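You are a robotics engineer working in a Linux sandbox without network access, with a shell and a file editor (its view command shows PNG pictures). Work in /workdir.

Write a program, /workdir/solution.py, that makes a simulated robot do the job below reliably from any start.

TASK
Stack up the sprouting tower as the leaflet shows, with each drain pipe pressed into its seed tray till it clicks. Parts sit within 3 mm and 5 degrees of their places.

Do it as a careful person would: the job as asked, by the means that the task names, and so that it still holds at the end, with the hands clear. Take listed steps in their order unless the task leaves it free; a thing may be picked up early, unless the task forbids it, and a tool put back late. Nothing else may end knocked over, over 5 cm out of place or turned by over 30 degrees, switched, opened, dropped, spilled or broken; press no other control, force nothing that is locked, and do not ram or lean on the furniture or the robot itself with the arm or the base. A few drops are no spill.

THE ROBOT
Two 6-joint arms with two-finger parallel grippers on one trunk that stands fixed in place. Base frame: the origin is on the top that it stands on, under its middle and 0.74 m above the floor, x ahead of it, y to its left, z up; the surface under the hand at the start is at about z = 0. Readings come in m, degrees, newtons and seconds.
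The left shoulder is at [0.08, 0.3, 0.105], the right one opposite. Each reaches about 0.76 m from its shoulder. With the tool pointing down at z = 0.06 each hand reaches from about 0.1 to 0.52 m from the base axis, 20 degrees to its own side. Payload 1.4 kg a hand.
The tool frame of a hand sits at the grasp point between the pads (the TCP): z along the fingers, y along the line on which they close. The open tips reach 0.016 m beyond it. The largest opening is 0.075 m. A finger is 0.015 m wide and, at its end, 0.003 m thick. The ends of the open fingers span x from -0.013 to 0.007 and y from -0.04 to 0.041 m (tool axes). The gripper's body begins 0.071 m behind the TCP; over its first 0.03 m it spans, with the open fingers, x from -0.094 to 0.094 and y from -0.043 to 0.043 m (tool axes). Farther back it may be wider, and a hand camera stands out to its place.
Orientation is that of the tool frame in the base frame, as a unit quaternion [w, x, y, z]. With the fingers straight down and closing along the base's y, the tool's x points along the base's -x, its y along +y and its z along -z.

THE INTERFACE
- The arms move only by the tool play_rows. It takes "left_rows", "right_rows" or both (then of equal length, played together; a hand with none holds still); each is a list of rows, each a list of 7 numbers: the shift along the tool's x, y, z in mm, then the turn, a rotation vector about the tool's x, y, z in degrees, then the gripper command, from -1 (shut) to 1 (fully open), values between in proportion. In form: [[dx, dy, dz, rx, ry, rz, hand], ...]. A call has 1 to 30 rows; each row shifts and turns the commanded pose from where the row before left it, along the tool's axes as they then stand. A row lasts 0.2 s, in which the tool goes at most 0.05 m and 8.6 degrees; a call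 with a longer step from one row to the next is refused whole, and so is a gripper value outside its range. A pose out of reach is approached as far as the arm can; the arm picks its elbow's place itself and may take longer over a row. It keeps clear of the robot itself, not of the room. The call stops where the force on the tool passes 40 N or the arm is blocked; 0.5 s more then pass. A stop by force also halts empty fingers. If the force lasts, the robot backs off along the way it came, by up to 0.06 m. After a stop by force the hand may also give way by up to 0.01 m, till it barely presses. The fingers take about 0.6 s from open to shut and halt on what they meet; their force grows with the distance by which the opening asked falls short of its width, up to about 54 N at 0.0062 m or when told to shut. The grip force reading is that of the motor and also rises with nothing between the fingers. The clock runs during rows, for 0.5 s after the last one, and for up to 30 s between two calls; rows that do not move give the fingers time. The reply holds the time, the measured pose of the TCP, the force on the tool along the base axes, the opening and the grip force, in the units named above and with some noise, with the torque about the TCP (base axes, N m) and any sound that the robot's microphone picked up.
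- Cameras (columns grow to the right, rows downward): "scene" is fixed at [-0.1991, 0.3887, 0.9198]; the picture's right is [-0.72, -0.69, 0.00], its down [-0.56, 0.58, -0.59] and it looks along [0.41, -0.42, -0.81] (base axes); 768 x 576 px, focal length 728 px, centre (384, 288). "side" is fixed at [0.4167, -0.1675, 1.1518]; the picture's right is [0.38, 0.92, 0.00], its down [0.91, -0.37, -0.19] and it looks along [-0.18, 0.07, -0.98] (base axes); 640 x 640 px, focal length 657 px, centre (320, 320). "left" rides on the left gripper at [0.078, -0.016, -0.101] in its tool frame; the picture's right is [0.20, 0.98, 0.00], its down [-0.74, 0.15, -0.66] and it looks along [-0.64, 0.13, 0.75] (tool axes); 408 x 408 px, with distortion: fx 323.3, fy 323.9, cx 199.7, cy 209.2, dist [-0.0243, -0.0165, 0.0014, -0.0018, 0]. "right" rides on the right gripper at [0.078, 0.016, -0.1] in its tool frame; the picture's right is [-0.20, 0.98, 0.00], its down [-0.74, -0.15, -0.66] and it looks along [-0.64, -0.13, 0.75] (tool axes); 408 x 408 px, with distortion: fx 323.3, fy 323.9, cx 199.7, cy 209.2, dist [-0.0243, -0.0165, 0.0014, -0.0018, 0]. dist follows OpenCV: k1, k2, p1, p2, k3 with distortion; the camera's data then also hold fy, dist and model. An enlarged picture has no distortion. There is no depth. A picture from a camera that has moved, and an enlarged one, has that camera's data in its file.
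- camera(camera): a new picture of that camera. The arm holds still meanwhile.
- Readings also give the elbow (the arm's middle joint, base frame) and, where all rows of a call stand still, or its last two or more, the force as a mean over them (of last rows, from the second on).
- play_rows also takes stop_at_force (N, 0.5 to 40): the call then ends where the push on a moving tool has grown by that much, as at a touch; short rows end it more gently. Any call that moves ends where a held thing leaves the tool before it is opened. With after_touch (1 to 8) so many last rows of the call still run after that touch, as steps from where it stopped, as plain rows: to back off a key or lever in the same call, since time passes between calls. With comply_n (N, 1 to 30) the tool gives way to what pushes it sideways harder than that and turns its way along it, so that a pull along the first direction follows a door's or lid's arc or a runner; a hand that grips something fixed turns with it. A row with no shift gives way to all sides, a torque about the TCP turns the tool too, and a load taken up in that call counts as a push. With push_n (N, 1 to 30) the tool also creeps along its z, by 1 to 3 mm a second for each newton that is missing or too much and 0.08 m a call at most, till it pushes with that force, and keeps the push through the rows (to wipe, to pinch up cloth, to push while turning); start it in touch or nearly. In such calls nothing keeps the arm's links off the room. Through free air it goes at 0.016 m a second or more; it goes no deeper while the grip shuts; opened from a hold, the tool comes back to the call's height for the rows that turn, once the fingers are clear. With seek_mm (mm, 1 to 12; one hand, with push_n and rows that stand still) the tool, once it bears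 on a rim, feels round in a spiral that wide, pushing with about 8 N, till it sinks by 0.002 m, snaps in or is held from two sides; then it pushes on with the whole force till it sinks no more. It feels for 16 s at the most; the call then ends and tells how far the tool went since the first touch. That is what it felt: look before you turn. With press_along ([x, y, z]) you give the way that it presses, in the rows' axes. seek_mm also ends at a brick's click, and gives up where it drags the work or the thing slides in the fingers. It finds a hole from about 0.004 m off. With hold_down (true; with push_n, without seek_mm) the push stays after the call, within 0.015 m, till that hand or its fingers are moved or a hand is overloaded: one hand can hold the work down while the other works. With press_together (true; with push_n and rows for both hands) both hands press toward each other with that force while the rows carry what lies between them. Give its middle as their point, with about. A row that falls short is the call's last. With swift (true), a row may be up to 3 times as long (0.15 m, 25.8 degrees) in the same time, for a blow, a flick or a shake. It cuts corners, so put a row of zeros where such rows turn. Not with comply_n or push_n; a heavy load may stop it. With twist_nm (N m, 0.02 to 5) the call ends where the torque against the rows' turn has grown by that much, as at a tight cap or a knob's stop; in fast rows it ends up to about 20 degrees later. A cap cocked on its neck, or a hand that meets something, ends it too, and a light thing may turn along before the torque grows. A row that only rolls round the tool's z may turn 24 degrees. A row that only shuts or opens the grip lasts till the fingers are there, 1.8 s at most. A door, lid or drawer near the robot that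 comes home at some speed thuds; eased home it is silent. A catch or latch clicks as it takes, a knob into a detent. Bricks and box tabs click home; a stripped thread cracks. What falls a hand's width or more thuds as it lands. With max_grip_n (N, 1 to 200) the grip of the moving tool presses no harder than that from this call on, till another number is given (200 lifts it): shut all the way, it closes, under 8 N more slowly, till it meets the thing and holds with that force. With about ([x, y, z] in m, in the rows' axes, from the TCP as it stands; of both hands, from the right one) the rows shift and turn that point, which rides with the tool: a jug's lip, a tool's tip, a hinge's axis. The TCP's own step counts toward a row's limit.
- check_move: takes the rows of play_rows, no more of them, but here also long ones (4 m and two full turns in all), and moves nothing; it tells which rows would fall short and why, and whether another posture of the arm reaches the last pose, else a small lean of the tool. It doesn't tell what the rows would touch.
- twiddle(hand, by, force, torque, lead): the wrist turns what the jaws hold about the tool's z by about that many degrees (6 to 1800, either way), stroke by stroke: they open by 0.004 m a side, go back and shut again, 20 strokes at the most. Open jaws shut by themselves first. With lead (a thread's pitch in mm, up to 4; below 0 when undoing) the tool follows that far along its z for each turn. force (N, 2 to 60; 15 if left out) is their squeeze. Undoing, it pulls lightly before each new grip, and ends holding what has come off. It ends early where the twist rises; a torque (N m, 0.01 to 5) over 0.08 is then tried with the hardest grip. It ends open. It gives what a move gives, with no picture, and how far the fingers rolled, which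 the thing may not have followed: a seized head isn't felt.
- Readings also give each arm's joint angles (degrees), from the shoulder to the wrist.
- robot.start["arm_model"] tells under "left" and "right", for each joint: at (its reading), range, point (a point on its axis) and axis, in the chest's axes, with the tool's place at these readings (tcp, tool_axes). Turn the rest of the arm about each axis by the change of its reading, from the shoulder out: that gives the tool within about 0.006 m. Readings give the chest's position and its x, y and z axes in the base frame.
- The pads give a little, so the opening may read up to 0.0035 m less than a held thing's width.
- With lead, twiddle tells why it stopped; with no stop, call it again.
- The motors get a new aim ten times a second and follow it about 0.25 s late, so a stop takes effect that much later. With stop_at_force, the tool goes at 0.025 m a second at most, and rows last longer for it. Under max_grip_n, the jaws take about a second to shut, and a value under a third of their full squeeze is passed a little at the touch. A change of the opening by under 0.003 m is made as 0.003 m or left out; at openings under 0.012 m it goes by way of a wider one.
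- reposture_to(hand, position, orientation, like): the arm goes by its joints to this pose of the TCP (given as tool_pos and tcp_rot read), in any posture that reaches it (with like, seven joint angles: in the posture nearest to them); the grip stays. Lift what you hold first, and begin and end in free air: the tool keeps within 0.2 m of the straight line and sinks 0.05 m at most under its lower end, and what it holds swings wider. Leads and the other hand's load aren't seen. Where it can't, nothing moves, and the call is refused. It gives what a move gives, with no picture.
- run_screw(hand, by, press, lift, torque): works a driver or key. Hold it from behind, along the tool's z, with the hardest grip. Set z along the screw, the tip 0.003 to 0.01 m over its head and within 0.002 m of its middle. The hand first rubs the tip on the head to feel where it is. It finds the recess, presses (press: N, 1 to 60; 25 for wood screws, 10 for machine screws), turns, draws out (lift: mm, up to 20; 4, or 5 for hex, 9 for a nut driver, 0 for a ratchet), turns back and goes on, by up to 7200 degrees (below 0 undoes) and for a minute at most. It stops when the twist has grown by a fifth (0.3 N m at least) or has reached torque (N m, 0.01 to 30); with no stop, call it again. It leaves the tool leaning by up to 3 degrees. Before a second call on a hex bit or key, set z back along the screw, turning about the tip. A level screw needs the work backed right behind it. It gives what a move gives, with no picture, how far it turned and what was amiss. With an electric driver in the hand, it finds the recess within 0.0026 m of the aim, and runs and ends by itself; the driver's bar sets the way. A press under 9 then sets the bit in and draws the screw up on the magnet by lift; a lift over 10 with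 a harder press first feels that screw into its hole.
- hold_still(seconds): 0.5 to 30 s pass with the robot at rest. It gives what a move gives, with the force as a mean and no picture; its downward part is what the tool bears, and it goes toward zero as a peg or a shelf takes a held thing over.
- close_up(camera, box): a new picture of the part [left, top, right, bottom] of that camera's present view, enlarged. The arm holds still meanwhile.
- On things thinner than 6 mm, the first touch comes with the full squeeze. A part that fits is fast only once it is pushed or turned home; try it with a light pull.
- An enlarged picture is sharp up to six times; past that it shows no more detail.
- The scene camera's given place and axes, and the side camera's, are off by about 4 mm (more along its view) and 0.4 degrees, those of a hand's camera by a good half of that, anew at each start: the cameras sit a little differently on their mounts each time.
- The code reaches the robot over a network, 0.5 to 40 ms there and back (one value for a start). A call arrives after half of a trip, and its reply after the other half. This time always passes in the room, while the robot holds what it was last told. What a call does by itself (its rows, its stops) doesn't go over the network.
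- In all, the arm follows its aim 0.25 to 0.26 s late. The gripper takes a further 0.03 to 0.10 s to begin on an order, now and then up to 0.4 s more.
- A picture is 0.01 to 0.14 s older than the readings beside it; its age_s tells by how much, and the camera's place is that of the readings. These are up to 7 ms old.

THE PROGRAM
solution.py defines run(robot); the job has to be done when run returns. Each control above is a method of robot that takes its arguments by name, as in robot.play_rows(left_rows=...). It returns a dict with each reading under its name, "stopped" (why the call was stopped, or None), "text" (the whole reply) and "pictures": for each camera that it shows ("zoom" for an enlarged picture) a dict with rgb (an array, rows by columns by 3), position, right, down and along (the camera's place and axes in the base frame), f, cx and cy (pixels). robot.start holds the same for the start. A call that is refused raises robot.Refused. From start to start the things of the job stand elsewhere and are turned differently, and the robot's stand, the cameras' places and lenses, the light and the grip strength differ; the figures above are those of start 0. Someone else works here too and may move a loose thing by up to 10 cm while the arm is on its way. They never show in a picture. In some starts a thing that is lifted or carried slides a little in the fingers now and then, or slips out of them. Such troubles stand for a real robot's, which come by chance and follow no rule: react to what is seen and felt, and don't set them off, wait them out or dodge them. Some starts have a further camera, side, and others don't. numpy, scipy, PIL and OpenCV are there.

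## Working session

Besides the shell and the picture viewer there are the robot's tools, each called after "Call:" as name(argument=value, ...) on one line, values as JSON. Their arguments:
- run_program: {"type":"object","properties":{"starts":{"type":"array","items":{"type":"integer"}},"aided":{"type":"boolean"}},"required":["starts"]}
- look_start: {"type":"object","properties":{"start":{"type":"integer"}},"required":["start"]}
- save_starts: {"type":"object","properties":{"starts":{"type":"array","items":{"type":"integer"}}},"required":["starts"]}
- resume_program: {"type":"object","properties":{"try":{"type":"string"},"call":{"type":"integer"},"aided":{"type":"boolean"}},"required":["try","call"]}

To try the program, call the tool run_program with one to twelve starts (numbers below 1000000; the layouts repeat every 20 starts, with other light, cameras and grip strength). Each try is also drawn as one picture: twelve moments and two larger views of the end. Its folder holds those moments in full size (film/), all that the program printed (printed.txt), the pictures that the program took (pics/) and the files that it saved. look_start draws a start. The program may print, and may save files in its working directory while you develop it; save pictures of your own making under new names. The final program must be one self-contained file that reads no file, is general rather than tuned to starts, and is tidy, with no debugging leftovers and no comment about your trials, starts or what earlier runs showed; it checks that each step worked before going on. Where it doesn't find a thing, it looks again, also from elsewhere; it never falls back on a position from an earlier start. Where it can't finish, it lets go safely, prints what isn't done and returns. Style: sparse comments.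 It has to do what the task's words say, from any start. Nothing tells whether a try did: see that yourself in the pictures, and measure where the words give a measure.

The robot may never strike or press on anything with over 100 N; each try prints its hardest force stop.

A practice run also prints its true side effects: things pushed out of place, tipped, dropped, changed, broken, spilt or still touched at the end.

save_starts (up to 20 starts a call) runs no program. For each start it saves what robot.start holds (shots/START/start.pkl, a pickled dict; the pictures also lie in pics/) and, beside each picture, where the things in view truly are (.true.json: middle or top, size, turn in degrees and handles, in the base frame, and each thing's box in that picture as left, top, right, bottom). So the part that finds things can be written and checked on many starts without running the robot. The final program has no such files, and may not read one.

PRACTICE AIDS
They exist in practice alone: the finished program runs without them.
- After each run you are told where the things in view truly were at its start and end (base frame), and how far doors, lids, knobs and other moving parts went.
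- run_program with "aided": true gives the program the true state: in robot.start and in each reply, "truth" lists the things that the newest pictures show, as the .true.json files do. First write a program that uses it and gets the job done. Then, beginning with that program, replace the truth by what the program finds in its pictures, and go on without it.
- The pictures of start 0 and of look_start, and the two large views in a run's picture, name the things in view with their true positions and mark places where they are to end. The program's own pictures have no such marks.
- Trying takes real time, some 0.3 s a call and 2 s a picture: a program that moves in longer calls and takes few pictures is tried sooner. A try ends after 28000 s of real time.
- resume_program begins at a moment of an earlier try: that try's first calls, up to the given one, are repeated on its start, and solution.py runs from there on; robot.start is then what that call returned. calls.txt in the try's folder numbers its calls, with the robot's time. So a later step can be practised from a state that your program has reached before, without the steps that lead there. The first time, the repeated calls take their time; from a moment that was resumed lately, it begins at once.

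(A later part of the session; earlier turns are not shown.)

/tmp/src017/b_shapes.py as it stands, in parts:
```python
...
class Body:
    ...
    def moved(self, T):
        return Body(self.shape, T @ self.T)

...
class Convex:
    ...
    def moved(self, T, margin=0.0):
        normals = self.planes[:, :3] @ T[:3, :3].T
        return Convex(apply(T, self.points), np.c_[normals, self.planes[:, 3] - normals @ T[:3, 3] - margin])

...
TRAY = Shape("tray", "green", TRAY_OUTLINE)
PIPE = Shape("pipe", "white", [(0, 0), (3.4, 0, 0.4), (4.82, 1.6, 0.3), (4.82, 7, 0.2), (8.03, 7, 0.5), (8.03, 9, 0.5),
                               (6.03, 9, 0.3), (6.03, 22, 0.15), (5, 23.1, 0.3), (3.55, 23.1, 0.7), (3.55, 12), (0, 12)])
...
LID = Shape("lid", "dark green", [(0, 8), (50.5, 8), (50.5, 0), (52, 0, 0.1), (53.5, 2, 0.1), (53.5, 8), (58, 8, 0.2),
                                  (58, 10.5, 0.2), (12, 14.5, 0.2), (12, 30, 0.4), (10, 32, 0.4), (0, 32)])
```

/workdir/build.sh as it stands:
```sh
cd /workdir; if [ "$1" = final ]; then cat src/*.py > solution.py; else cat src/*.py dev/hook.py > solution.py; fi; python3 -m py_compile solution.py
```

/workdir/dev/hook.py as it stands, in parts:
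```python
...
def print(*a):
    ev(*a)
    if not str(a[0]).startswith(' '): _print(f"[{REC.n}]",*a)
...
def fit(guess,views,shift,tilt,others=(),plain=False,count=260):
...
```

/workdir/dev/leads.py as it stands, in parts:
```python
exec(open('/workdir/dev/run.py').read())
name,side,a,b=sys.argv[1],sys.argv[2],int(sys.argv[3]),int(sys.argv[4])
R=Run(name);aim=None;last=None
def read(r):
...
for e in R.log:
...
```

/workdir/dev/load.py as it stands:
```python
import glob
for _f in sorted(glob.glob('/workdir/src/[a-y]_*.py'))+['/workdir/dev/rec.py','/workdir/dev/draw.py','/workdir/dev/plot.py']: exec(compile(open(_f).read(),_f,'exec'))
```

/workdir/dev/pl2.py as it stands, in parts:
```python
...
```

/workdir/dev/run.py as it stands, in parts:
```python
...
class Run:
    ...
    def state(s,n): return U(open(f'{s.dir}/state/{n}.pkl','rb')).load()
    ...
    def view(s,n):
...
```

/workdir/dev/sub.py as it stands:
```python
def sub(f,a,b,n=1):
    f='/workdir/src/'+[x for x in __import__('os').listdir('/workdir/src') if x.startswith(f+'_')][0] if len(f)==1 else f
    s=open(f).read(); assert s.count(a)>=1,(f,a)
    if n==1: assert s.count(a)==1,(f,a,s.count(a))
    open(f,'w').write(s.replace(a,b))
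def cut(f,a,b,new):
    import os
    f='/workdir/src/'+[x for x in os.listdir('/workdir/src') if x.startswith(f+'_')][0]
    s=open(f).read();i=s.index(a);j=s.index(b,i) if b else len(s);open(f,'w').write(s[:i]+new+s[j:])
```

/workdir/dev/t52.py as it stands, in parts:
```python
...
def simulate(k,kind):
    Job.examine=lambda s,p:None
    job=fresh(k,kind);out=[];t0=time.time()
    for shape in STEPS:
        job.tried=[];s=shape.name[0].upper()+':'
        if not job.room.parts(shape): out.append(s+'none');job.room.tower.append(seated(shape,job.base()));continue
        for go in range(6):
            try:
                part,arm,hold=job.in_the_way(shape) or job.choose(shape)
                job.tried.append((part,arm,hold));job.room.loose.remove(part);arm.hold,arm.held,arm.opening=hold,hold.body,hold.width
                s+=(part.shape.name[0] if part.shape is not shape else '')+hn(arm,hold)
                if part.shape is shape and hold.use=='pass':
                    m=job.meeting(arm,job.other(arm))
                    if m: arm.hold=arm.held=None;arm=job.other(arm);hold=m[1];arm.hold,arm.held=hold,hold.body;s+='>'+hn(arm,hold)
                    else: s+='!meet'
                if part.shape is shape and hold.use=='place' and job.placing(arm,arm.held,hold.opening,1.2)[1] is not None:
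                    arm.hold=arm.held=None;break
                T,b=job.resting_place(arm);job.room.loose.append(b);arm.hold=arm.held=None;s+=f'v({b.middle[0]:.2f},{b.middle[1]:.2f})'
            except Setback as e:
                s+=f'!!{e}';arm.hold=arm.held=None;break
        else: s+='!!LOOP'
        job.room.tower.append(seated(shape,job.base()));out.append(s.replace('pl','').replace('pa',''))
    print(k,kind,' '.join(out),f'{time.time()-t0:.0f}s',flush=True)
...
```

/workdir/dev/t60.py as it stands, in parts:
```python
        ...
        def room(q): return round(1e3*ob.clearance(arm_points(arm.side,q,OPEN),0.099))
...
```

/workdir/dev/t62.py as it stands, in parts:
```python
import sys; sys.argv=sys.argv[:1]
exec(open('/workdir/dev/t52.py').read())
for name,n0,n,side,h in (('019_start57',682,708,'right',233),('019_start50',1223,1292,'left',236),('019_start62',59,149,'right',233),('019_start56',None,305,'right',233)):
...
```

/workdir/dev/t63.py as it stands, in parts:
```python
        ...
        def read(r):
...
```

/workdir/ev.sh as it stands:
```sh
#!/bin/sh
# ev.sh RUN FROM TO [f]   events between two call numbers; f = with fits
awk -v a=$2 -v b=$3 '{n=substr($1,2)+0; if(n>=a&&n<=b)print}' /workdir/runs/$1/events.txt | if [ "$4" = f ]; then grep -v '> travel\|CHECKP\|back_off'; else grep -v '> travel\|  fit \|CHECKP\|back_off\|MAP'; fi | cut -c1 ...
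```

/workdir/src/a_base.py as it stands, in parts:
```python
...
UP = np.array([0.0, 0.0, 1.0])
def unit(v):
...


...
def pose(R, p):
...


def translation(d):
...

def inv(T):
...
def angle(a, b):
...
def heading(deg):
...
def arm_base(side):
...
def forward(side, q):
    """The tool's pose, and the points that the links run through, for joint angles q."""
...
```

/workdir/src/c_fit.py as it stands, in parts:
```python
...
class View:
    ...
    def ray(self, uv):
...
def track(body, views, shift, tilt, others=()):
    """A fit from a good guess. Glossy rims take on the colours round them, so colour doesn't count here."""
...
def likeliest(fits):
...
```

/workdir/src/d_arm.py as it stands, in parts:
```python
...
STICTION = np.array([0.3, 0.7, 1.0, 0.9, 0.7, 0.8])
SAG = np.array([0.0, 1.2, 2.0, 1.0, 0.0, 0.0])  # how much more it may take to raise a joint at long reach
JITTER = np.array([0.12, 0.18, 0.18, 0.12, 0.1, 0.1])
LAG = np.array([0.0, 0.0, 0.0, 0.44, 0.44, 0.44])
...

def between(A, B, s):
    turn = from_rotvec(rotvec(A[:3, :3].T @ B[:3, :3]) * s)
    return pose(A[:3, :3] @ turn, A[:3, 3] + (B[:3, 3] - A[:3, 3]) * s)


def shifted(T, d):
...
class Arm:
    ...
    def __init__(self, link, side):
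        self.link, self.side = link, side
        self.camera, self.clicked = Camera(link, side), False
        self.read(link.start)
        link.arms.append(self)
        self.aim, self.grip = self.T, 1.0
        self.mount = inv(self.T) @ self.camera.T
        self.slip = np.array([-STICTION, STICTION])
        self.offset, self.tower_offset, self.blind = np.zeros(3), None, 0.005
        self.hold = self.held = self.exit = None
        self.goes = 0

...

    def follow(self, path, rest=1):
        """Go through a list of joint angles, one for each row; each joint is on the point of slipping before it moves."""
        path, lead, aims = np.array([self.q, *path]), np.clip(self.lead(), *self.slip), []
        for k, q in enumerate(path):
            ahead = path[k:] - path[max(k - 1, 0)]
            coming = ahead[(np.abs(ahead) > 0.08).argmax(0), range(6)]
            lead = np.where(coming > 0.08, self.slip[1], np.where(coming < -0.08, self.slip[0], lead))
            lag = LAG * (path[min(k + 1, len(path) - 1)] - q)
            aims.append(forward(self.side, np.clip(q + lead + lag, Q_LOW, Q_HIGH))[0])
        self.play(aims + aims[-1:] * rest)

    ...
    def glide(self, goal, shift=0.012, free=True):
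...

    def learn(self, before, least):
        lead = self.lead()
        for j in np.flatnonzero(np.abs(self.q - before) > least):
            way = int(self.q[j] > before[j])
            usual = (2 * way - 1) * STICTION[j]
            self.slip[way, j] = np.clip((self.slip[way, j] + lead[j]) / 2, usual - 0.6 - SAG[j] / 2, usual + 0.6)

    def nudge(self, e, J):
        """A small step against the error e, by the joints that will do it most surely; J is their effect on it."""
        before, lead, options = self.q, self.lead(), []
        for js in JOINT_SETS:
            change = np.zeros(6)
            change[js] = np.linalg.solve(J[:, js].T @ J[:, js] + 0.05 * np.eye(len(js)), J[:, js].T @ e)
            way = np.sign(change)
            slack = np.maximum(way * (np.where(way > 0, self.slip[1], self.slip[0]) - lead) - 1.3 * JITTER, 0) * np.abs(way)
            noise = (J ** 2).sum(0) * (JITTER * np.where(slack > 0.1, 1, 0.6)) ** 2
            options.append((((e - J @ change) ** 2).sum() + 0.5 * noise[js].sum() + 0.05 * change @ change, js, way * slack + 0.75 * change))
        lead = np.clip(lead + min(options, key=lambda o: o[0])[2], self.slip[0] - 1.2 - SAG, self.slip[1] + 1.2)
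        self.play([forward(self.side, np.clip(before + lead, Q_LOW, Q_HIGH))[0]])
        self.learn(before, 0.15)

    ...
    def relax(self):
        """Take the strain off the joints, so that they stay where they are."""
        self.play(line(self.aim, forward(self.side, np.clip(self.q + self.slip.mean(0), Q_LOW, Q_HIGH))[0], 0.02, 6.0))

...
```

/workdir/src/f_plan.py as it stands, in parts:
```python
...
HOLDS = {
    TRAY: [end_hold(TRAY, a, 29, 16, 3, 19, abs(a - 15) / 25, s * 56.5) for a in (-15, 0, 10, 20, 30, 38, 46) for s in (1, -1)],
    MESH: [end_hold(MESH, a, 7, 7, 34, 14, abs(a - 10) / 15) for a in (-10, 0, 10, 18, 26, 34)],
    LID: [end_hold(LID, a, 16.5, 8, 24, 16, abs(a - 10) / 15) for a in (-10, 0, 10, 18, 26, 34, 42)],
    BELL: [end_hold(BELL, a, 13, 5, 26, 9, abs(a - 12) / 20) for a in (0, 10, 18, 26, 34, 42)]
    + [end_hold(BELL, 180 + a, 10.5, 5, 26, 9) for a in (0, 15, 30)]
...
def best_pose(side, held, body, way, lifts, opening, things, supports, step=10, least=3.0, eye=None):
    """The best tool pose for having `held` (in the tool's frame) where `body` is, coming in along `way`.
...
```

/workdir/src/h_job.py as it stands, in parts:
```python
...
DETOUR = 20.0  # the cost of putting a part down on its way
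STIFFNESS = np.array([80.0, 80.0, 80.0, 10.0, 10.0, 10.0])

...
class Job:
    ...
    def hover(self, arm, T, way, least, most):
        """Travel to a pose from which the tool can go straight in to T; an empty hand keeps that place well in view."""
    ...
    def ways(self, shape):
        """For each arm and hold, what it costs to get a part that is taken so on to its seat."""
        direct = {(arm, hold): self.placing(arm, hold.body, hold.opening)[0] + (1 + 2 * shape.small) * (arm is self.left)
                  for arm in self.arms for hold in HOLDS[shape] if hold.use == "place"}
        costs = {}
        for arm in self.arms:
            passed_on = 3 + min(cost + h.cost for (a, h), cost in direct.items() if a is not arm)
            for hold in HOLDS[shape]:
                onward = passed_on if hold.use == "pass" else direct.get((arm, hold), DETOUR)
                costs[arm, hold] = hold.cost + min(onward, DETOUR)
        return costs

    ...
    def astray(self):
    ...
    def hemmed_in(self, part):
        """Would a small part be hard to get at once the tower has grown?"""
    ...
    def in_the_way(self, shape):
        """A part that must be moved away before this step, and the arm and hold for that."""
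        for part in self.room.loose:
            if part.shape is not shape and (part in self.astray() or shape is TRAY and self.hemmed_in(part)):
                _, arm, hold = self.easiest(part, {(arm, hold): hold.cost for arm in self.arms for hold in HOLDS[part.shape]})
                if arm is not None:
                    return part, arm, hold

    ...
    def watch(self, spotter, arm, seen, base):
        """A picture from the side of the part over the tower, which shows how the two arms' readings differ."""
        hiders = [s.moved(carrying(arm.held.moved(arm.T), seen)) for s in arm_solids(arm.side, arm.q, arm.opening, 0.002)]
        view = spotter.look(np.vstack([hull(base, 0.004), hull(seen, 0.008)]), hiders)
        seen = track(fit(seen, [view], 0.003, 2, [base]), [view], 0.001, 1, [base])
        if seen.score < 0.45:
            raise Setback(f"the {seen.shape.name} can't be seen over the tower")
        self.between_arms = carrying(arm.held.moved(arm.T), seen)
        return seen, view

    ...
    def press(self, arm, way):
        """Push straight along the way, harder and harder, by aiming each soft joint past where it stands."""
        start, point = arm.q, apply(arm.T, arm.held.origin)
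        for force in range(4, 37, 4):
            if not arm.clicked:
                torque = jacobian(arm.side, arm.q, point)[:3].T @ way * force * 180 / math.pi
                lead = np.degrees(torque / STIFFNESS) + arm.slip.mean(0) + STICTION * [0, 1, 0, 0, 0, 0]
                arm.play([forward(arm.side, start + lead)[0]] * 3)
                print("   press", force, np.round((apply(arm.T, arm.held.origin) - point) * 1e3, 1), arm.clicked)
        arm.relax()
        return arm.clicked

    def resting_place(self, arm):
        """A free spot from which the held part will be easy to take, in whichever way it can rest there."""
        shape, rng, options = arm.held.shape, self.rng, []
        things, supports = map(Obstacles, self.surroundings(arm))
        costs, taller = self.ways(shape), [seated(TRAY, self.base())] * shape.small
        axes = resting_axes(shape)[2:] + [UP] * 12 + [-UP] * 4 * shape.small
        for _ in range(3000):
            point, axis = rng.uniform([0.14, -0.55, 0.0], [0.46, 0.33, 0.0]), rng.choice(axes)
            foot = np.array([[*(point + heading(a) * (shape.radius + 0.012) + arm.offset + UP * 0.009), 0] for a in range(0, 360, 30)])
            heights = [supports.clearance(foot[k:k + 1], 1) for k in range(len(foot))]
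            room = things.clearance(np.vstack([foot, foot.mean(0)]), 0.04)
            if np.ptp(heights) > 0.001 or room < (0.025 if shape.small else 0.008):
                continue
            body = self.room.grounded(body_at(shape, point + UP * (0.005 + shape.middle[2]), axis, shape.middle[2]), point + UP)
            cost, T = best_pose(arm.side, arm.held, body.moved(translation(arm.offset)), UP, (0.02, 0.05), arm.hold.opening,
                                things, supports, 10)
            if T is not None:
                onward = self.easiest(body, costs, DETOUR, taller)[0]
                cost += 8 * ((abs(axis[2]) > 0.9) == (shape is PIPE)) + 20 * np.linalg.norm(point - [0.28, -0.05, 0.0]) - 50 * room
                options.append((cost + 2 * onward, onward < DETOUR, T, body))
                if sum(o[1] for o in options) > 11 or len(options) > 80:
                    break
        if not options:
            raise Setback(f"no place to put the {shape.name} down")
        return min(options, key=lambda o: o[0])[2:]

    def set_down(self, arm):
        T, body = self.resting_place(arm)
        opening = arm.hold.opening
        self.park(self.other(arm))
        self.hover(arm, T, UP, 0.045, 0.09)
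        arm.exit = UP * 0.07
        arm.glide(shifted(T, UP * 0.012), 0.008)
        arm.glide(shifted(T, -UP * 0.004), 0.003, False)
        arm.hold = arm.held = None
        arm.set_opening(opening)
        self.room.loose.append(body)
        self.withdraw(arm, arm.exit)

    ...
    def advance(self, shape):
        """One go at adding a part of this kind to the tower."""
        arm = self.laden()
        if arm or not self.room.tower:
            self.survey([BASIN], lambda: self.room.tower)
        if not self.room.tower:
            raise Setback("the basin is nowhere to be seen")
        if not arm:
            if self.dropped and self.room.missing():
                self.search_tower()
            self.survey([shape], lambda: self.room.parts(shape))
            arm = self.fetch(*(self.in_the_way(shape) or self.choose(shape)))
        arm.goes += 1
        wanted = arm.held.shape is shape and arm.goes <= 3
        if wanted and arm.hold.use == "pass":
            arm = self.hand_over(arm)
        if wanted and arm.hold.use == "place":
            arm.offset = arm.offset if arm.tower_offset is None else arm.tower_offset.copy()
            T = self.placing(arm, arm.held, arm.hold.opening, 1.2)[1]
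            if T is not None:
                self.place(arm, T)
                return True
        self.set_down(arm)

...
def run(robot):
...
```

View /tmp/m.png

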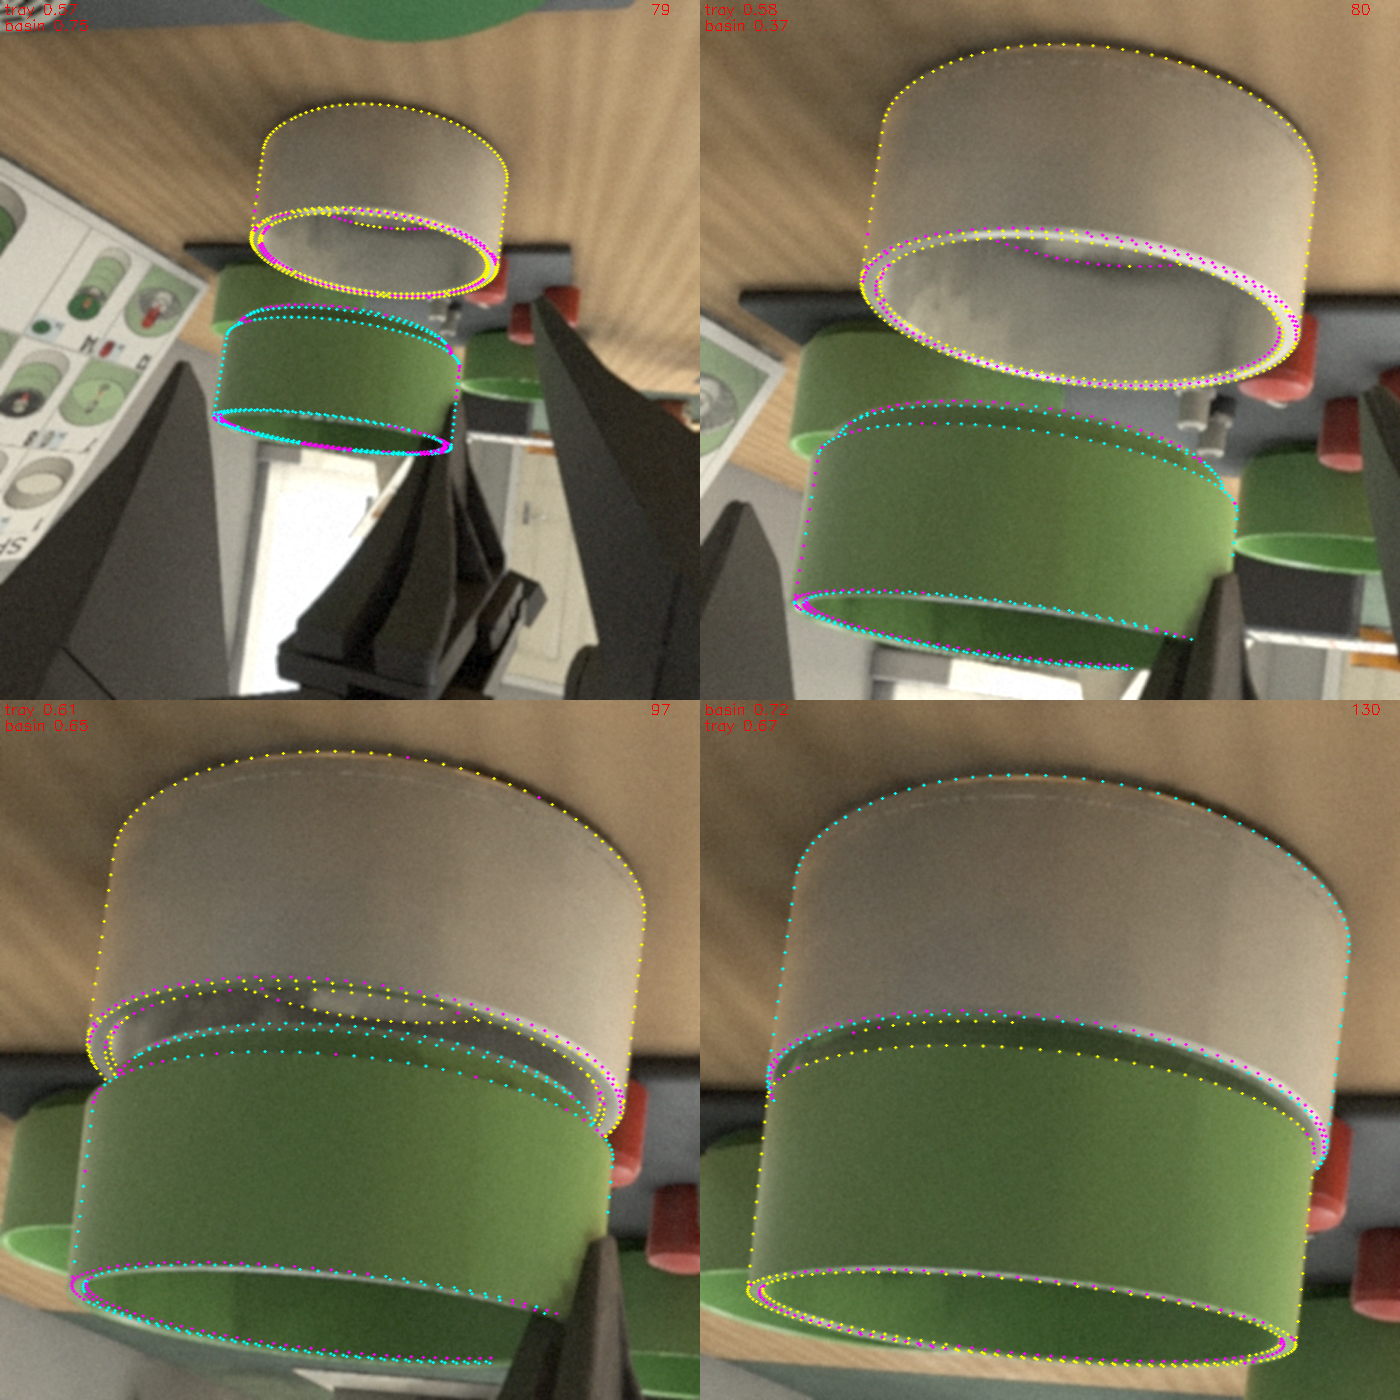

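```bash
cd /workdir && cat > dev/t65.py <<'EOF'
exec(open('/workdir/dev/run.py').read())
R=Run(sys.argv[1])
for n in map(int,sys.argv[2].split(',')):
    f=[f for f in R.fits if f['n']==[n] and f['caller']=='watch'][-1];v=R.view(n);b=f['out'];ray=unit(b.middle-v.eye)
    out=[]
    for d in (-8,-6,-4,-2,0,2,4):
        s=track(b.moved(translation(ray*d*1e-3)),[v],0.0007,1,f['others'])
        c=fit(b.moved(translation(ray*d*1e-3)),[v],0.0007,1,f['others'])
        out.append(f'{d}>{(s.middle-b.middle)@ray*1e3:.1f}:{s.score:.2f}/{c.score:.2f}')
    print(n,ray.round(2),round(np.linalg.norm(b.middle-v.eye),3),*out)
EOF
python3 dev/t65.py 019_start56 80,83,86,97; python3 dev/t65.py 019_start50 78,81,86,91,215,218; python3 dev/pl2.py 019_start53:0:140 | cut -c1-700
```

```text
80 [ 0.32  0.94 -0.14] 0.315 -8>-7.7:0.54/0.37 -6>-5.6:0.55/0.38 -4>-3.4:0.59/0.42 -2>-1.9:0.61/0.45 0>-0.4:0.59/0.46 2>1.2:0.56/0.45 4>3.9:0.54/0.43
83 [ 0.29  0.92 -0.26] 0.316 -8>-7.3:0.58/0.32 -6>-5.2:0.62/0.35 -4>-4.4:0.63/0.35 -2>-1.2:0.58/0.35 0>-0.2:0.60/0.37 2>0.8:0.58/0.37 4>2.8:0.52/0.33
86 [ 0.28  0.92 -0.26] 0.317 -8>-7.1:0.59/0.34 -6>-5.4:0.63/0.37 -4>-4.7:0.63/0.36 -2>-1.4:0.59/0.37 0>-0.4:0.60/0.39 2>1.5:0.55/0.37 4>3.0:0.52/0.35
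97 [ 0.29  0.92 -0.26] 0.317 -8>-7.2:0.59/0.33 -6>-5.1:0.63/0.35 -4>-4.3:0.64/0.35 -2>-3.5:0.61/0.35 0>-0.1:0.60/0.37 2>0.8:0.59/0.36 4>2.7:0.53/0.33
78 [ 0.62  0.62 -0.48] 0.265 -8>-8.5:0.51/0.34 -6>-6.2:0.48/0.37 -4>-1.1:0.65/0.54 -2>-0.5:0.68/0.58 0>-0.0:0.69/0.60 2>0.7:0.68/0.59 4>2.2:0.62/0.54
81 [ 0.61  0.61 -0.5 ] 0.267 -8>-7.4:0.53/0.35 -6>-5.2:0.55/0.39 -4>-1.3:0.65/0.51 -2>-0.6:0.70/0.56 0>-0.0:0.70/0.60 2>0.9:0.71/0.63 4>2.3:0.62/0.54
86 [ 0.63  0.63 -0.46] 0.261 -8>-7.3:0.48/0.33 -6>-5.3:0.49/0.42 -4>-1.3:0.65/0.56 -2>-0.7:0.69/0.60 0>-0.1:0.70/0.61 2>1.0:0.68/0.59 4>1.9:0.65/0.56
91 [ 0.63  0.62 -0.46] 0.259 -8>-7.5:0.46/0.33 -6>-5.3:0.47/0.37 -4>-1.0:0.66/0.55 -2>-0.5:0.69/0.59 0>-0.0:0.70/0.60 2>0.5:0.69/0.59 4>2.2:0.65/0.56
215 [ 0.91  0.09 -0.41] 0.294 -8>-6.9:0.49/0.38 -6>-4.6:0.52/0.42 -4>-1.6:0.67/0.60 -2>-0.8:0.71/0.65 0>-0.0:0.74/0.67 2>0.8:0.73/0.66 4>1.8:0.67/0.61
218 [ 0.9   0.1  -0.43] 0.297 -8>-7.1:0.49/0.37 -6>-5.4:0.52/0.50 -4>-1.7:0.67/0.60 -2>-0.9:0.72/0.65 0>-0.0:0.73/0.66 2>0.7:0.72/0.66 4>1.6:0.67/0.60
019_start53
76 l stack 77 [0. 0. 0.]; t(-8,4,72/1) 8.0 10.0 1.0; t(-2,3,75/1) 3.5 13.2 1.0; t(-1,0,75/1) 0.8 13.0 1.5; t(0,0,64/0) 0.4 2.2 0.4; t(0,0,62/0) inspect tray 0.62 0.5 0.0 0.1; <118
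139 r
```

```bash
cd /workdir && grep -n "slip\|STICTION\|SAG" src/*.py | grep -v '^src/d_arm.py:\(6\|7\):' && cat > /tmp/e4.py <<'EOF'
import sys; sys.path.insert(0,'/workdir/dev')
from sub import *
sub('d','''SAG = np.array([0.0, 1.2, 2.0, 1.0, 0.0, 0.0])  # how much more it may take to raise a joint at long reach
''','''SAG = np.array([0.0, 0.6, 2.0, 0.6, 0.0, 0.0])  # how much more it may take to raise a joint
''')
sub('d','''def between(A, B, s):''','''def friction(side, q):
    """How far below and above each joint its aim must usually lie for it to slip; that grows with the weight it bears."""
    T, joints = forward(side, q)
    wrist, tool = (np.array([joints[3], T[:3, 3]]) - arm_base(side)) @ heading(q[0])
    band = np.array([-STICTION, STICTION])
    band[:, 1] += np.array([-3.6, 1.7]) * max(wrist - 0.13, 0)
    band[0, 3] -= 3 * max(tool - wrist - 0.04, 0)
    return band


def between(A, B, s):''')
sub('d','''        self.slip = np.array([-STICTION, STICTION])
''','''        self.bias = np.zeros((2, 6))
''')
sub('d','''    def follow(self, path, rest=1):
        """Go through a list of joint angles, one for each row; each joint is on the point of slipping before it moves."""
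        path, lead, aims = np.array([self.q, *path]), np.clip(self.lead(), *self.slip), []
''','''    def slip(self, q=None):
        return friction(self.side, self.q if q is None else q) + self.bias

    def follow(self, path, rest=1):
        """Go through a list of joint angles, one for each row; each joint is on the point of slipping before it moves."""
        path, lead, aims = np.array([self.q, *path]), np.clip(self.lead(), *self.slip()), []
''')
sub('d','''            lead = np.where(coming > 0.08, self.slip[1], np.where(coming < -0.08, self.slip[0], lead))
''','''            down, up = self.slip(q)
            lead = np.where(coming > 0.08, up, np.where(coming < -0.08, down, lead))
''')
cut('d','    def learn(self, before, least):','    def nudge(','''    def learn(self, before, least):
        lead, usual, moved = self.lead(), friction(self.side, self.q), self.q - before
        for j in np.flatnonzero((np.abs(moved) > least) & (moved * (lead - self.slip().mean(0)) > 0)):
            way = int(moved[j] > 0)
            self.bias[way, j] = np.clip((self.bias[way, j] + lead[j] - usual[way, j]) / 2, -0.6 - SAG[j] / 2, 0.6)

''')
sub('d','''        before, lead, options = self.q, self.lead(), []
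''','''        before, lead, slip, options = self.q, self.lead(), self.slip(), []
''')
sub('d','np.where(way > 0, self.slip[1], self.slip[0])','np.where(way > 0, slip[1], slip[0])')
sub('d','''        lead = np.clip(lead + min(options, key=lambda o: o[0])[2], self.slip[0] - 1.2 - SAG, self.slip[1] + 1.2)
''','''        low, high = friction(self.side, before)
        lead = np.clip(lead + min(options, key=lambda o: o[0])[2], np.minimum(low, slip[0]) - 1.2 - SAG, np.maximum(high, slip[1]) + 1.2)
''')
sub('d','self.q + self.slip.mean(0)','self.q + self.slip().mean(0)')
sub('h','arm.slip.mean(0)','arm.slip().mean(0)')
sub('h','''        seen = track(fit(seen, [view], 0.003, 2, [base]), [view], 0.001, 1, [base])
''','''        seen = fit(seen, [view], 0.003, 2, [base])
        shifts = np.outer([0, -0.013, 0.013], seen.middle - view.eye)
        seen = likeliest(track(seen.moved(translation(d)), [view], 0.001, 1, [base]) for d in shifts)
''')
sub('h','''            if part.shape is not shape and (part in self.astray() or shape is TRAY and self.hemmed_in(part)):
''','''            if part.shape is not shape and (part in astray if astray else shape is TRAY and self.hemmed_in(part)):
''')
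sub('h','''        for part in self.room.loose:
            if part.shape is not shape''','''        astray = self.astray()
        for part in self.room.loose:
            if part.shape is not shape''')
sub('h','''            cost, T = best_pose(arm.side, arm.held, body.moved(translation(arm.offset)), UP, (0.02, 0.05), arm.hold.opening,
                                things, supports, 10)
''','''            above = body.moved(translation(arm.offset + UP * 0.004))
            cost, T = best_pose(arm.side, arm.held, above, UP, (0.016, 0.05), arm.hold.opening, things, supports)
''')
sub('h','''        self.hover(arm, T, UP, 0.045, 0.09)
        arm.exit = UP * 0.07
        arm.glide(shifted(T, UP * 0.012), 0.008)
        arm.glide(shifted(T, -UP * 0.004), 0.003, False)
''','''        self.hover(arm, T, UP, 0.04, 0.085)
        arm.exit = UP * 0.07
        arm.glide(shifted(T, UP * 0.008), 0.008)
        arm.glide(shifted(T, -UP * 0.008), 0.003, False)
''')
sub('h','''+ (1 + 2 * shape.small) * (arm is self.left)''','''+ LEFT_HANDICAP.get(shape, 3) * (arm is self.left)''')
sub('h','''STIFFNESS =''','''LEFT_HANDICAP = {TRAY: DETOUR, LID: DETOUR}  # at the tower the left arm is stretched far, and the right one watches badly
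STIFFNESS =''')
sub('h','''        if wanted and arm.hold.use == "place":
''','''        relay = shape in LEFT_HANDICAP and arm is self.left and arm.goes == 1 and len(self.tried) < 4
        if wanted and arm.hold.use == "place" and not relay:
''')
sub('/workdir/dev/t52.py',"if part.shape is shape and hold.use=='place' and job","if part.shape is shape and hold.use=='place' and not (shape is TRAY and arm is job.left and len(job.tried)<4) and job")
EOF
python3 /tmp/e4.py; sh build.sh; (python3 dev/t52.py 'range(10)' m > /tmp/a.txt 2>&1 &  python3 dev/t52.py 'range(10,20)' m > /tmp/b.txt 2>&1; wait); cat /tmp/a.txt /tmp/b.txt | cut -c1-260
```

```text
src/d_arm.py:95:    """Moves one arm in spite of its joints' friction: each joint is aimed past its goal by what it takes to slip.
src/d_arm.py:108:        self.slip = np.array([-STICTION, STICTION])
src/d_arm.py:149:        """Go through a list of joint angles, one for each row; each joint is on the point of slipping before it moves."""
src/d_arm.py:150:        path, lead, aims = np.array([self.q, *path]), np.clip(self.lead(), *self.slip), []
src/d_arm.py:154:            lead = np.where(coming > 0.08, self.slip[1], np.where(coming < -0.08, self.slip[0], lead))
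src/d_arm.py:176:            usual = (2 * way - 1) * STICTION[j]
src/d_arm.py:177:            self.slip[way, j] = np.clip((self.slip[way, j] + lead[j]) / 2, usual - 0.6 - SAG[j] / 2, usual + 0.6)
src/d_arm.py:186:            slack = np.maximum(way * (np.where(way > 0, self.slip[1], self.slip[0]) - lead) - 1.3 * JITTER, 0) * np.abs(way)
src/d_arm.py:189:        lead = np.clip(lead + min(options, key=lambda o: o[0])[2], self.slip[0] - 1.2 - SAG, self.slip[1] + 1.2)
src/d_arm.py:221:        self.play(line(self.aim, forward(self.side, np.clip(self.q + self.slip.mean(0), Q_LOW, Q_HIGH))[0], 0.02, 6.0))
src/h_job.py:714:                lead = np.degrees(torque / STIFFNESS) + arm.slip.mean(0) + STICTION * [0, 1, 0, 0, 0, 0]
0 m T:r13 P:l16>r3 M:r2 B:r2 T:r6 P:l17>r3 M:r2 B:r2 T:l7v(0.35,0.05)r7 P:l17>r3 M:r3 B:r4 L:r3 6s
1 m T:r9 P:r3 M:r2 B:r2 T:r7 P:l17>r3 M:r2 B:r2 T:l7v(0.15,-0.04)r7 P:l18>r4 M:r3 B:none L:r3 6s
2 m T:pr38shv(0.37,-0.05)178shv(0.14,-0.13)r10 P:l17>r3 M:r2 B:r2 T:r6 P:r3 M:r2 B:r2 T:l7v(0.36,0.12)r9 P:l21>r3 M:r3 B:r2 L:r3 18s
3 m T:pr63shv(0.18,0.04)r8 P:r3 M:r2 B:r1 T:r7 P:l17>r3 M:r2 B:r2 T:l7v(0.15,-0.04)r7 P:l17>r3 M:r3 B:r2 L:r3 8s
4 m T:r11 P:r3 M:r2 B:r2 T:r7 P:l17>r3 M:r2 B:r2 T:l7v(0.15,-0.04)r6 P:l17>r3 M:r3 B:l14>r2 L:r3 6s
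5 m T:pr143shv(0.24,-0.12)r13 P:l17>r3 M:r2 B:r2 T:r13 P:l21>r3 M:r3 B:r2 T:r9 P:l20>r4 M:r3 B:r3 L:r3 6s
6 m T:r11 P:r3 M:r2 B:r1 T:r6 P:r3 M:r2 B:r2 T:l7v(0.33,0.09)r6 P:l19>r3 M:r3 B:r2 L:r3 6s
7 m T:pr233shv(0.20,0.01)r8 P:r3 M:r2 B:r2 T:r9 P:r3 M:r2 B:r2 T:l7v(0.18,-0.15)r7 P:l17>r3 M:r3 B:l11>r2 L:r3 9s
8 m T:r9 P:l19>r3 M:r2 B:r1 T:r7 P:l19>r3 M:r2 B:r2 T:l7v(0.14,0.11)r6 P:l17>r3 M:r3 B:r3 L:r3 6s
9 m T:r11 P:r3 M:r2 B:r2 T:r11 P:r3 M:r3 B:r2 T:l6v(0.16,-0.11)r7 P:l17>r3 M:r4 B:r3 L:r4 8s
10 m T:r11 P:l13>r3 M:r2 B:r2 T:r7 P:l21>r4 M:r2 B:r2 T:l7v(0.16,-0.02)r7 P:l21>r3 M:r3 B:r3 L:r3 8s
11 m T:pr233shv(0.17,-0.14)r9 P:l17>r3 M:r2 B:r1 T:r9 P:l17>r3 M:r2 B:r2 T:r7 P:l233shv(0.36,-0.02)l18>r4 M:r3 B:r2 L:r3 9s
12 m T:r9 P:r3 M:r2 B:r1 T:r7 P:l20>r3 M:r2 B:r2 T:l7v(0.14,-0.13)r7 P:l21>r3 M:r3 B:r2 L:r3 5s
13 m T:r8 P:r3 M:r2 B:r2 T:r6 P:r3 M:r2 B:r2 T:l7v(0.16,-0.11)r7 P:l21>r4 M:r3 B:r2 L:r3 6s
14 m T:r11 P:r3 M:r2 B:r2 T:18v(0.20,0.01)r9 P:l17>r3 M:r3 B:r2 T:l7v(0.20,-0.06)r7 P:l20>r6 M:r4 B:r3 L:r4 10s
15 m T:r11 P:l17>r3 M:r2 B:r3 T:r9 P:l21>r3 M:r3 B:l11>r2 T:l7v(0.16,-0.11)r7 P:l22>r3 M:r4 B:l40shv(0.25,-0.05)l10>r3 L:r3 7s
16 m T:r13 P:r3 M:r2 B:r1 T:r9 P:r3 M:r2 B:r2 T:r9 P:l16>r3 M:r4 B:r2 L:r3 5s
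17 m T:r11 P:r3 M:r2 B:r1 T:r7 P:l20>r3 M:r2 B:r2 T:r7 P:r233shv(0.35,0.09)l17>r3 M:r4 B:l11>r4 L:r3 8s
18 m T:pr39shv(0.20,0.04)r8 P:r3 M:r2 B:r2 T:l7v(0.14,-0.13)r7 P:r3 M:r2 B:r2 T:l6v(0.15,-0.09)r7 P:l17>r3 M:r3 B:r3 L:r3 16s
19 m T:73shv(0.20,0.04)r7 P:l17>r3 M:r2 B:r2 T:r13 P:l16>r3 M:r2 B:r2 T:l7v(0.16,-0.02)r6 P:l21>r4 M:r4 B:r2 L:r3 8s
```

```bash
cd /workdir && cat > dev/t62.py <<'EOF'
import sys; sys.argv=sys.argv[:1]
exec(open('/workdir/dev/t52.py').read())
for name,n0,n,side,h in (('019_start57',682,708,'right',233),('019_start50',1223,1292,'left',236),('019_start62',59,149,'right',233),('019_start56',None,305,'right',100)):
    r=Run(name)
    f=[f for f in r.fits if f['caller']=='check_load' and f['n'][0]<=n][-1]
    e=[l for l in r.log if l['n']<=n][-1]['r']
    w,x,y,z=e[side+'_tcp_rot'];T=pose(Rotation.from_quat([x,y,z,w]).as_matrix(),e[side+'_tool_pos'])
    held=f['out'].moved(inv(T))
    n0=n0 or min(int(os.path.basename(p)[:-4]) for p in glob.glob(r.dir+'/state/*.pkl'))
    job=r.state(n0);arm=job.left if side=='left' else job.right
    for a in job.arms: a.bias=np.zeros((2,6))
    arm.held,arm.hold=held,HOLDS[PIPE][h]
    t=time.time()
    try: T,b=job.resting_place(arm);print(name,b.middle,angle(b.axis,UP),time.time()-t)
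    except Setback as s: print(name,s)
EOF
python3 dev/t62.py
```

```text
019_start57 [0.263 0.081 0.016] 98.0 1.4700517654418945
019_start50 [0.15  0.071 0.008] 98.0 1.235917329788208
019_start62 [ 0.386 -0.048  0.008] 98.0 1.9341011047363281
019_start56 [0.183 0.085 0.008] 98.0 1.686091423034668
```

```bash
cd /workdir && W=170 ./ev.sh 019_start53 655 700 f | grep -v survey | tail -40; W=170 ./ev.sh 019_start58 30 70 f | grep -v survey | tail -40
```

```text
[655 644s]      fit close_in pipe 0.84 n183 d0.42 moved [-0.7  0.6  1.6] 0.2
[660 648s]      fit close_in pipe 0.82 n182 d0.39 moved [-0.2 -0.2 -0.2] 0.1
[670 656s]      fit close_in pipe 0.75 n152 d0.48 moved [1.8 4.  0.8] 1.7
[681 665s]      fit close_in pipe 0.72 n142 d0.61 moved [5.  2.7 0.2] 1.0
[681 665s] Setback: the pipe is not where it was
[684 668s] > hand_over left
[684 668s] > meeting left right
[684 668s] < meeting ([-44.118 -44.54  131.903  36.883 -16.019 -59.656] hold3 [-0.016  0.001  0.028]) cpu 0.4
[689 682s]      fit check_load pipe 0.70 n147 d0.44 moved [-0.   0.1  0. ] 0.1
[690 683s] Setback: no free path for the right arm
[692 683s] > hand_over left
[692 683s] > meeting left right
[692 683s] < meeting ([-55.282 -46.888 151.31    3.045  -1.056  -1.278] hold4 [-0.019 -0.002  0.026]) cpu 0.7
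[695 688s]      fit check_load pipe 0.83 n147 d0.41 moved [ 0.4 -0.7 -1.1] 0.3
[699 698s]      fit scan pipe 0.51 n228 d1.46 moved [ -1.4 -10.8   8.2] 4.6
[699 698s]      fit scan pipe 0.51 n228 d0.83 moved [-0.  -0.3  0.2] 0.3
[699 698s]      fit scan pipe 0.21 n123 d2.10 moved [ -0.5 -11.1   9.3] 4.3
[699 698s]      fit scan pipe 0.31 n115 d0.95 moved [ 1.5 -0.1  0.2] 1.6
[699 698s]      fit scan pipe 0.21 n229 d3.79 moved [ 1.5  3.9 -2.1] 3.7
[699 698s]      fit scan pipe 0.21 n229 d0.98 moved [0. 0. 0.] 0.4
[699 698s]      fit scan pipe 0.73 n227 d0.95 moved [ 2.9  2.6 -1.4] 3.9
[699 698s]      fit scan pipe 0.74 n227 d0.69 moved [ 0.  0. -0.] 0.2
[699 698s]      fit scan pipe 0.20 n210 d2.05 moved [-0.1  0.1 -0.4] 4.9
[699 698s]      fit scan pipe 0.20 n210 d0.92 moved [-0.  -0.1  0. ] 0.3
[699 698s]      fit scan pipe 0.23 n227 d3.05 moved [-0.3  0.1  0.6] 7.0
[699 698s]      fit scan pipe 0.23 n228 d0.95 moved [0. 0. 0.] 1.0
[700 698s]      fit hand_over pipe 0.87 n192 d0.45 moved [-0.  -0.2  0. ] 0.1
[700 698s]      fit hand_over pipe 0.87 n192 d0.41 moved [-0. -0.  0.] 0.0
[34 24s] MAP (tray@[0.466 0.308 0.03 ]/6,73 tray@[0.438 0.09  0.032]/0,96 lid@[ 0.295 -0.257  0.024]/0,26 tray@[0.263 0.299 0.032]/7,111 mesh@[ 0.439 -0.256  0.017]/0,-28
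[36 24s] > fetch pipe@[0.327 0.112 0.015]/99,-135 right
[40 49s] > sight right pipe@[0.323 0.116 0.015]/99,-135
[42 49s]      fit sight pipe 0.50 n240 d1.19 moved [ 0.9 -3.5 -5.2] 2.9
[42 49s]      fit sight pipe 0.52 n240 d0.74 moved [ 0.  0. -0.] 0.0
[42 49s]      fit sight pipe 0.52 n241 d0.74 moved [ 0.1  0.1 -0.1] 0.0
[42 49s] Setback: the pipe has gone from its place
[45 49s] > fetch pipe@[0.327 0.113 0.016]/99,-136 left
[51 76s] > sight left pipe@[0.327 0.112 0.016]/99,-136
[53 76s]      fit sight pipe 0.82 n202 d0.59 moved [ 0.1 -0.2  0.6] 1.7
[53 76s]      fit sight pipe 0.83 n202 d0.51 moved [-0. -0. -0.] 0.0
[53 76s]      fit sight pipe 0.83 n202 d0.51 moved [-0. -0. -0.] 0.0
[53 76s] < sight pipe@[0.326 0.11  0.016]/99,-134 cpu 0.9
[54 76s]      fit anchor socket 0.43 n97 d0.70 moved [ 2.9 -1.   0.2] 1.0
[54 76s]      fit anchor socket 0.43 n98 d0.67 moved [0.1 0.1 0.2] 0.3
[55 78s] > close_in left pipe@[0.326 0.11  0.016]/99,-134
[57 81s]      fit close_in pipe 0.78 n200 d0.33 moved [-1.9 -0.6 -0.4] 0.2
[60 83s]      fit close_in pipe 0.79 n198 d0.29 moved [-0.8  0.4  0.1] 0.3
[63 86s]      fit close_in pipe 0.79 n197 d0.26 moved [-0.   0.  -0.1] 0.2
[64 87s]     TRUE pipe@[0.325 0.116 0.016]/100
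[66 90s]      fit check_load pipe 0.34 n168 d0.51 moved [ 1.3 -0.1  0.4] 1.4
[66 90s]      fit check_load pipe 0.36 n167 d0.57 moved [1.6 0.4 0.5] 2.4
[66 90s]      fit check_load pipe 0.37 n166 d0.50 moved [-0.3 -0.3 -0.1] 2.4
[66 90s]      fit check_load pipe 0.36 n169 d0.58 moved [1.6 0.4 0.5] 2.6
[66 90s]      fit check_load pipe 0.37 n166 d0.50 moved [-0.3 -0.3 -0.2] 1.2
[66 90s] Setback: the pipe can't be seen in the fingers
[68 90s] > set_down left
[68 90s] > resting_place left
[68 90s] < resting_place ([0.199 0.039 0.023] pipe@[0.196 0.044 0.008]/98,-165) cpu 2.1
[70 100s]     TRUE pipe@[0.2   0.052 0.018]/96
```

```bash
cd /workdir && python3 dev/leads.py 019_start53 right 650 682 | cut -c1-150; python3 - <<'EOF'
exec(open('/workdir/dev/run.py').read())
R=Run('019_start53')
for e in R.log:
    if 650<=e['n']<=682: print(e['n'],np.round(np.array(e['r']['left_tool_pos'])*1e3,1),e['r']['left_ft_force'],e['r']['right_ft_force'],e['r']['right_grip_width'])
EOF
python3 dev/ov.py 4 450 019_start53:655,660,670,681 019_start58:41,42,63,66 019_start62:101,102,103,104
```

```text
650 21 lead  0.40  0.23  0.65 -1.49 -0.53 -0.70 dq 62.70 -1.60 11.00 -35.30  2.30 -13.50 [227.9  65.8 255.5] [ 60.8 -21.1 126.1  -2.2   3.9 -27.7]
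653 1 lead  0.40  0.23  0.35 -0.79 -0.63 -0.70 dq  0.00  0.00  0.30 -0.70  0.10  0.00 [228.   66.3 255.6]
654 7 lead  0.33  1.00 -1.70 -0.83 -0.79 -0.74 dq  1.90  5.60 -1.90 -1.60 -4.60 -0.10 [237.7  85.1 237.9]
656 5 lead  0.22  1.19 -1.92 -1.25 -0.67 -0.62 dq  0.50  2.50 -1.50 -0.60 -0.60 -0.20 [240.6  95.1 235.1]
657 1 lead  0.22  1.09 -1.82 -1.36 -0.81 -0.68 dq  0.00  0.10 -0.10 -0.70  0.00  0.00 [241.1  96.3 238. ]
658 1 lead  0.22  1.09 -1.72 -1.42 -0.97 -0.68 dq  0.00  0.00 -0.10 -0.20  0.00  0.00 [241.5  97.1 240. ]
659 1 lead  0.12  1.09 -1.72  0.92 -0.54 -0.55 dq  0.10  0.00  0.00  0.10 -0.60 -0.20 [242.2  96.6 240. ]
661 9 lead  0.03  1.72 -2.61 -0.92  0.82  0.44 dq  0.10  3.80 -1.00 -2.60  0.10  0.10 [248.  110.8 229.5]
662 1 lead  0.03  1.70 -2.31 -1.98  1.02  0.34 dq  0.00  0.30 -0.30  0.00 -0.10  0.10 [248.9 111.5 229.8]
663 1 lead  0.03  1.57 -2.01 -2.51  1.22 -0.66 dq  0.00  0.30 -0.30  0.00  0.00  0.10 [249.8 112.6 229.6]
664 1 lead  0.03  1.57 -2.01 -2.76  1.49 -0.67 dq  0.00  0.00  0.00  0.00  0.00 -0.10 [249.8 112.7 229.7]
665 1 lead  0.03  1.37 -2.01 -2.78  1.72 -0.78 dq  0.00  0.20  0.00 -0.20 -0.10  0.00 [250.2 113.4 229.7]
666 1 lead  0.03  1.27 -1.98  0.72  1.62 -0.98 dq  0.00  0.10 -0.60  1.10  0.00  0.20 [250.2 113.2 229.5]
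667 1 lead  0.03  1.27 -2.34  1.19  1.52 -1.06 dq  0.00  0.00 -0.10  0.20  0.10 -0.10 [250.2 113.1 229.5]
668 1 lead  0.13  1.27 -2.55  1.43  1.62 -1.04 dq -0.10  0.00 -0.20  0.30  0.00 -0.10 [250.  113.  229.6]
669 1 lead  0.03  1.27 -2.45 -2.20  1.62 -0.84 dq  0.10  0.00 -0.10  0.10  0.00 -0.20 [249.9 113.1 230.6]
671 6 lead -0.16  1.61 -2.29 -2.95  1.86 -0.64 dq -1.00  0.50 -0.30 -0.30  1.70  0.00 [253.3 114.3 230.3]
672 1 lead -0.16  1.58 -2.19 -3.38  1.72  0.15 dq  0.00  0.20 -0.10 -0.20 -0.10  0.00 [254.  114.7 230.2]
673 1 lead -0.06  1.48 -2.19 -3.52  1.52 -0.64 dq -0.10  0.10  0.00 -0.20  0.10  0.00 [254.5 114.9 230.3]
674 1 lead -0.16  1.48 -2.19 -3.93  1.62 -0.64 dq  0.10  0.00  0.00  0.10  0.00  0.00 [253.9 115.2 230.4]
675 1 lead -0.06  1.48 -2.19 -4.10  1.62 -0.64 dq -0.10  0.00  0.00 -0.10  0.00  0.00 [254.6 115.2 230.4]
676 1 lead -0.16  1.38 -2.19 -4.00  1.62 -0.64 dq  0.10  0.10  0.00 -0.20  0.00  0.00 [254.6 115.7 230.4]
677 1 lead -0.16  1.38 -2.09 -4.20  1.62 -0.64 dq  0.00  0.00 -0.10  0.00  0.00  0.00 [254.3 116.3 230.7]
678 1 lead -0.20  1.28 -2.09 -4.20  1.52 -0.64 dq -0.20  0.10  0.00  0.00  0.10  0.00 [255.5 115.7 230.6]
679 1 lead -0.20  1.28 -2.09 -4.20  1.52  0.05 dq  0.00  0.00  0.00  0.00  0.10  0.10 [255.5 115.8 230.6]
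680 1 lead -0.20  1.28 -2.09 -4.20  1.62  0.05 dq  0.00  0.00  0.00  0.00  0.00  0.00 [255.5 115.9 230.7]
682 11 lead -0.58 -0.53  0.78  0.82  0.61  0.18 dq -1.00 -15.60  3.80 10.70  1.30  0.40 [228.1  56.8 268.7]
650 [250.9 145.6 216.9] [-0.4, -2.3, 1.6] [2.7, 0.7, 3.9] 0.0449
653 [251.  145.6 216.9] [0.2, -1.6, 0.0] [2.4, 1.0, 3.8] 0.022
654 [251.  145.6 216.9] [0.4, -2.5, 1.0] [-1.0, -5.0, -4.0] 0.022
656 [251.  145.7 216.9] [-0.2, -1.6, -0.4] [-1.4, -5.4, -3.9] 0.022
657 [251.  145.7 216.9] [-0.1, -1.6, 1.3] [-1.0, -5.9, -3.1] 0.022
658 [251.  145.7 216.9] [-1.2, -1.5, 0.1] [-1.9, -5.7, -3.9] 0.022
659 [251.1 145.7 216.9] [-0.7, -2.5, 0.6] [-0.4, -3.1, -2.6] 0.022
661 [251.6 146.  216.7] [-1.3, -0.2, 0.5] [-2.9, -7.9, -2.2] 0.0217
662 [252.1 146.9 216.5] [-0.5, 0.7, 0.6] [-3.1, -8.3, -2.8] 0.0217
663 [253.1 147.5 216.4] [0.0, 1.0, 1.4] [-3.5, -9.4, -2.9] 0.0217
664 [253.2 147.6 216.4] [-0.7, 0.3, 0.0] [-2.1, -7.6, -2.2] 0.0217
665 [253.6 148.  216.4] [-1.2, 1.0, 0.3] [-2.6, -9.8, -1.9] 0.0215
666 [253.6 148.  216.4] [0.1, 0.0, 0.0] [-1.5, -7.8, -3.4] 0.0217
667 [253.6 148.  216.4] [0.1, -0.4, -0.4] [-2.5, -8.6, -3.7] 0.0217
668 [253.5 147.9 216.4] [-0.2, -0.1, 0.4] [-1.8, -6.0, -3.1] 0.0217
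669 [253.4 147.8 216.4] [-0.3, -0.3, 0.8] [-2.4, -7.7, -3.6] 0.0217
671 [254.3 149.  216.4] [0.5, 1.2, -0.1] [-5.1, -9.1, -2.2] 0.0217
672 [254.7 149.4 216.4] [0.2, 1.0, 0.6] [-3.6, -9.0, -2.0] 0.0217
673 [255.1 149.9 216.3] [0.3, 0.3, 0.5] [-3.8, -8.0, -1.3] 0.0217
674 [255.1 150.  216.3] [-0.2, 0.7, 0.3] [-4.3, -8.8, -2.8] 0.0217
675 [255.3 150.2 216.3] [-0.1, 1.4, 0.3] [-4.1, -7.2, -2.2] 0.0217
676 [255.6 150.4 216.3] [0.4, 2.0, -0.4] [-4.3, -9.0, -2.6] 0.0217
677 [255.7 150.5 216.3] [-1.0, 1.4, 0.6] [-5.5, -9.9, -3.5] 0.0217
678 [255.7 150.5 216.3] [0.2, 1.9, 0.8] [-4.5, -8.7, -3.3] 0.0217
679 [255.8 150.6 216.4] [0.1, 2.0, 0.9] [-2.9, -7.0, -1.8] 0.0217
680 [255.8 150.6 216.4] [-0.5, 2.0, 0.8] [-4.3, -7.3, -1.4] 0.0217
682 [252.3 147.2 216.9] [-0.6, 0.4, 0.7] [0.4, 5.9, 3.4] 0.022Traceback (most recent call last):
  File "/workdir/dev/ov.py", line 24, in <module>
    ims.append(draw(R.view(n),last,int(sys.argv[2])));cv2.putText(ims[-1],str(n),(int(sys.argv[2])-50,14),0,0.5,(0,0,255),1)
                    ~~~~~~^^^
  File "<string>", line 23, in view
KeyError: 41
```

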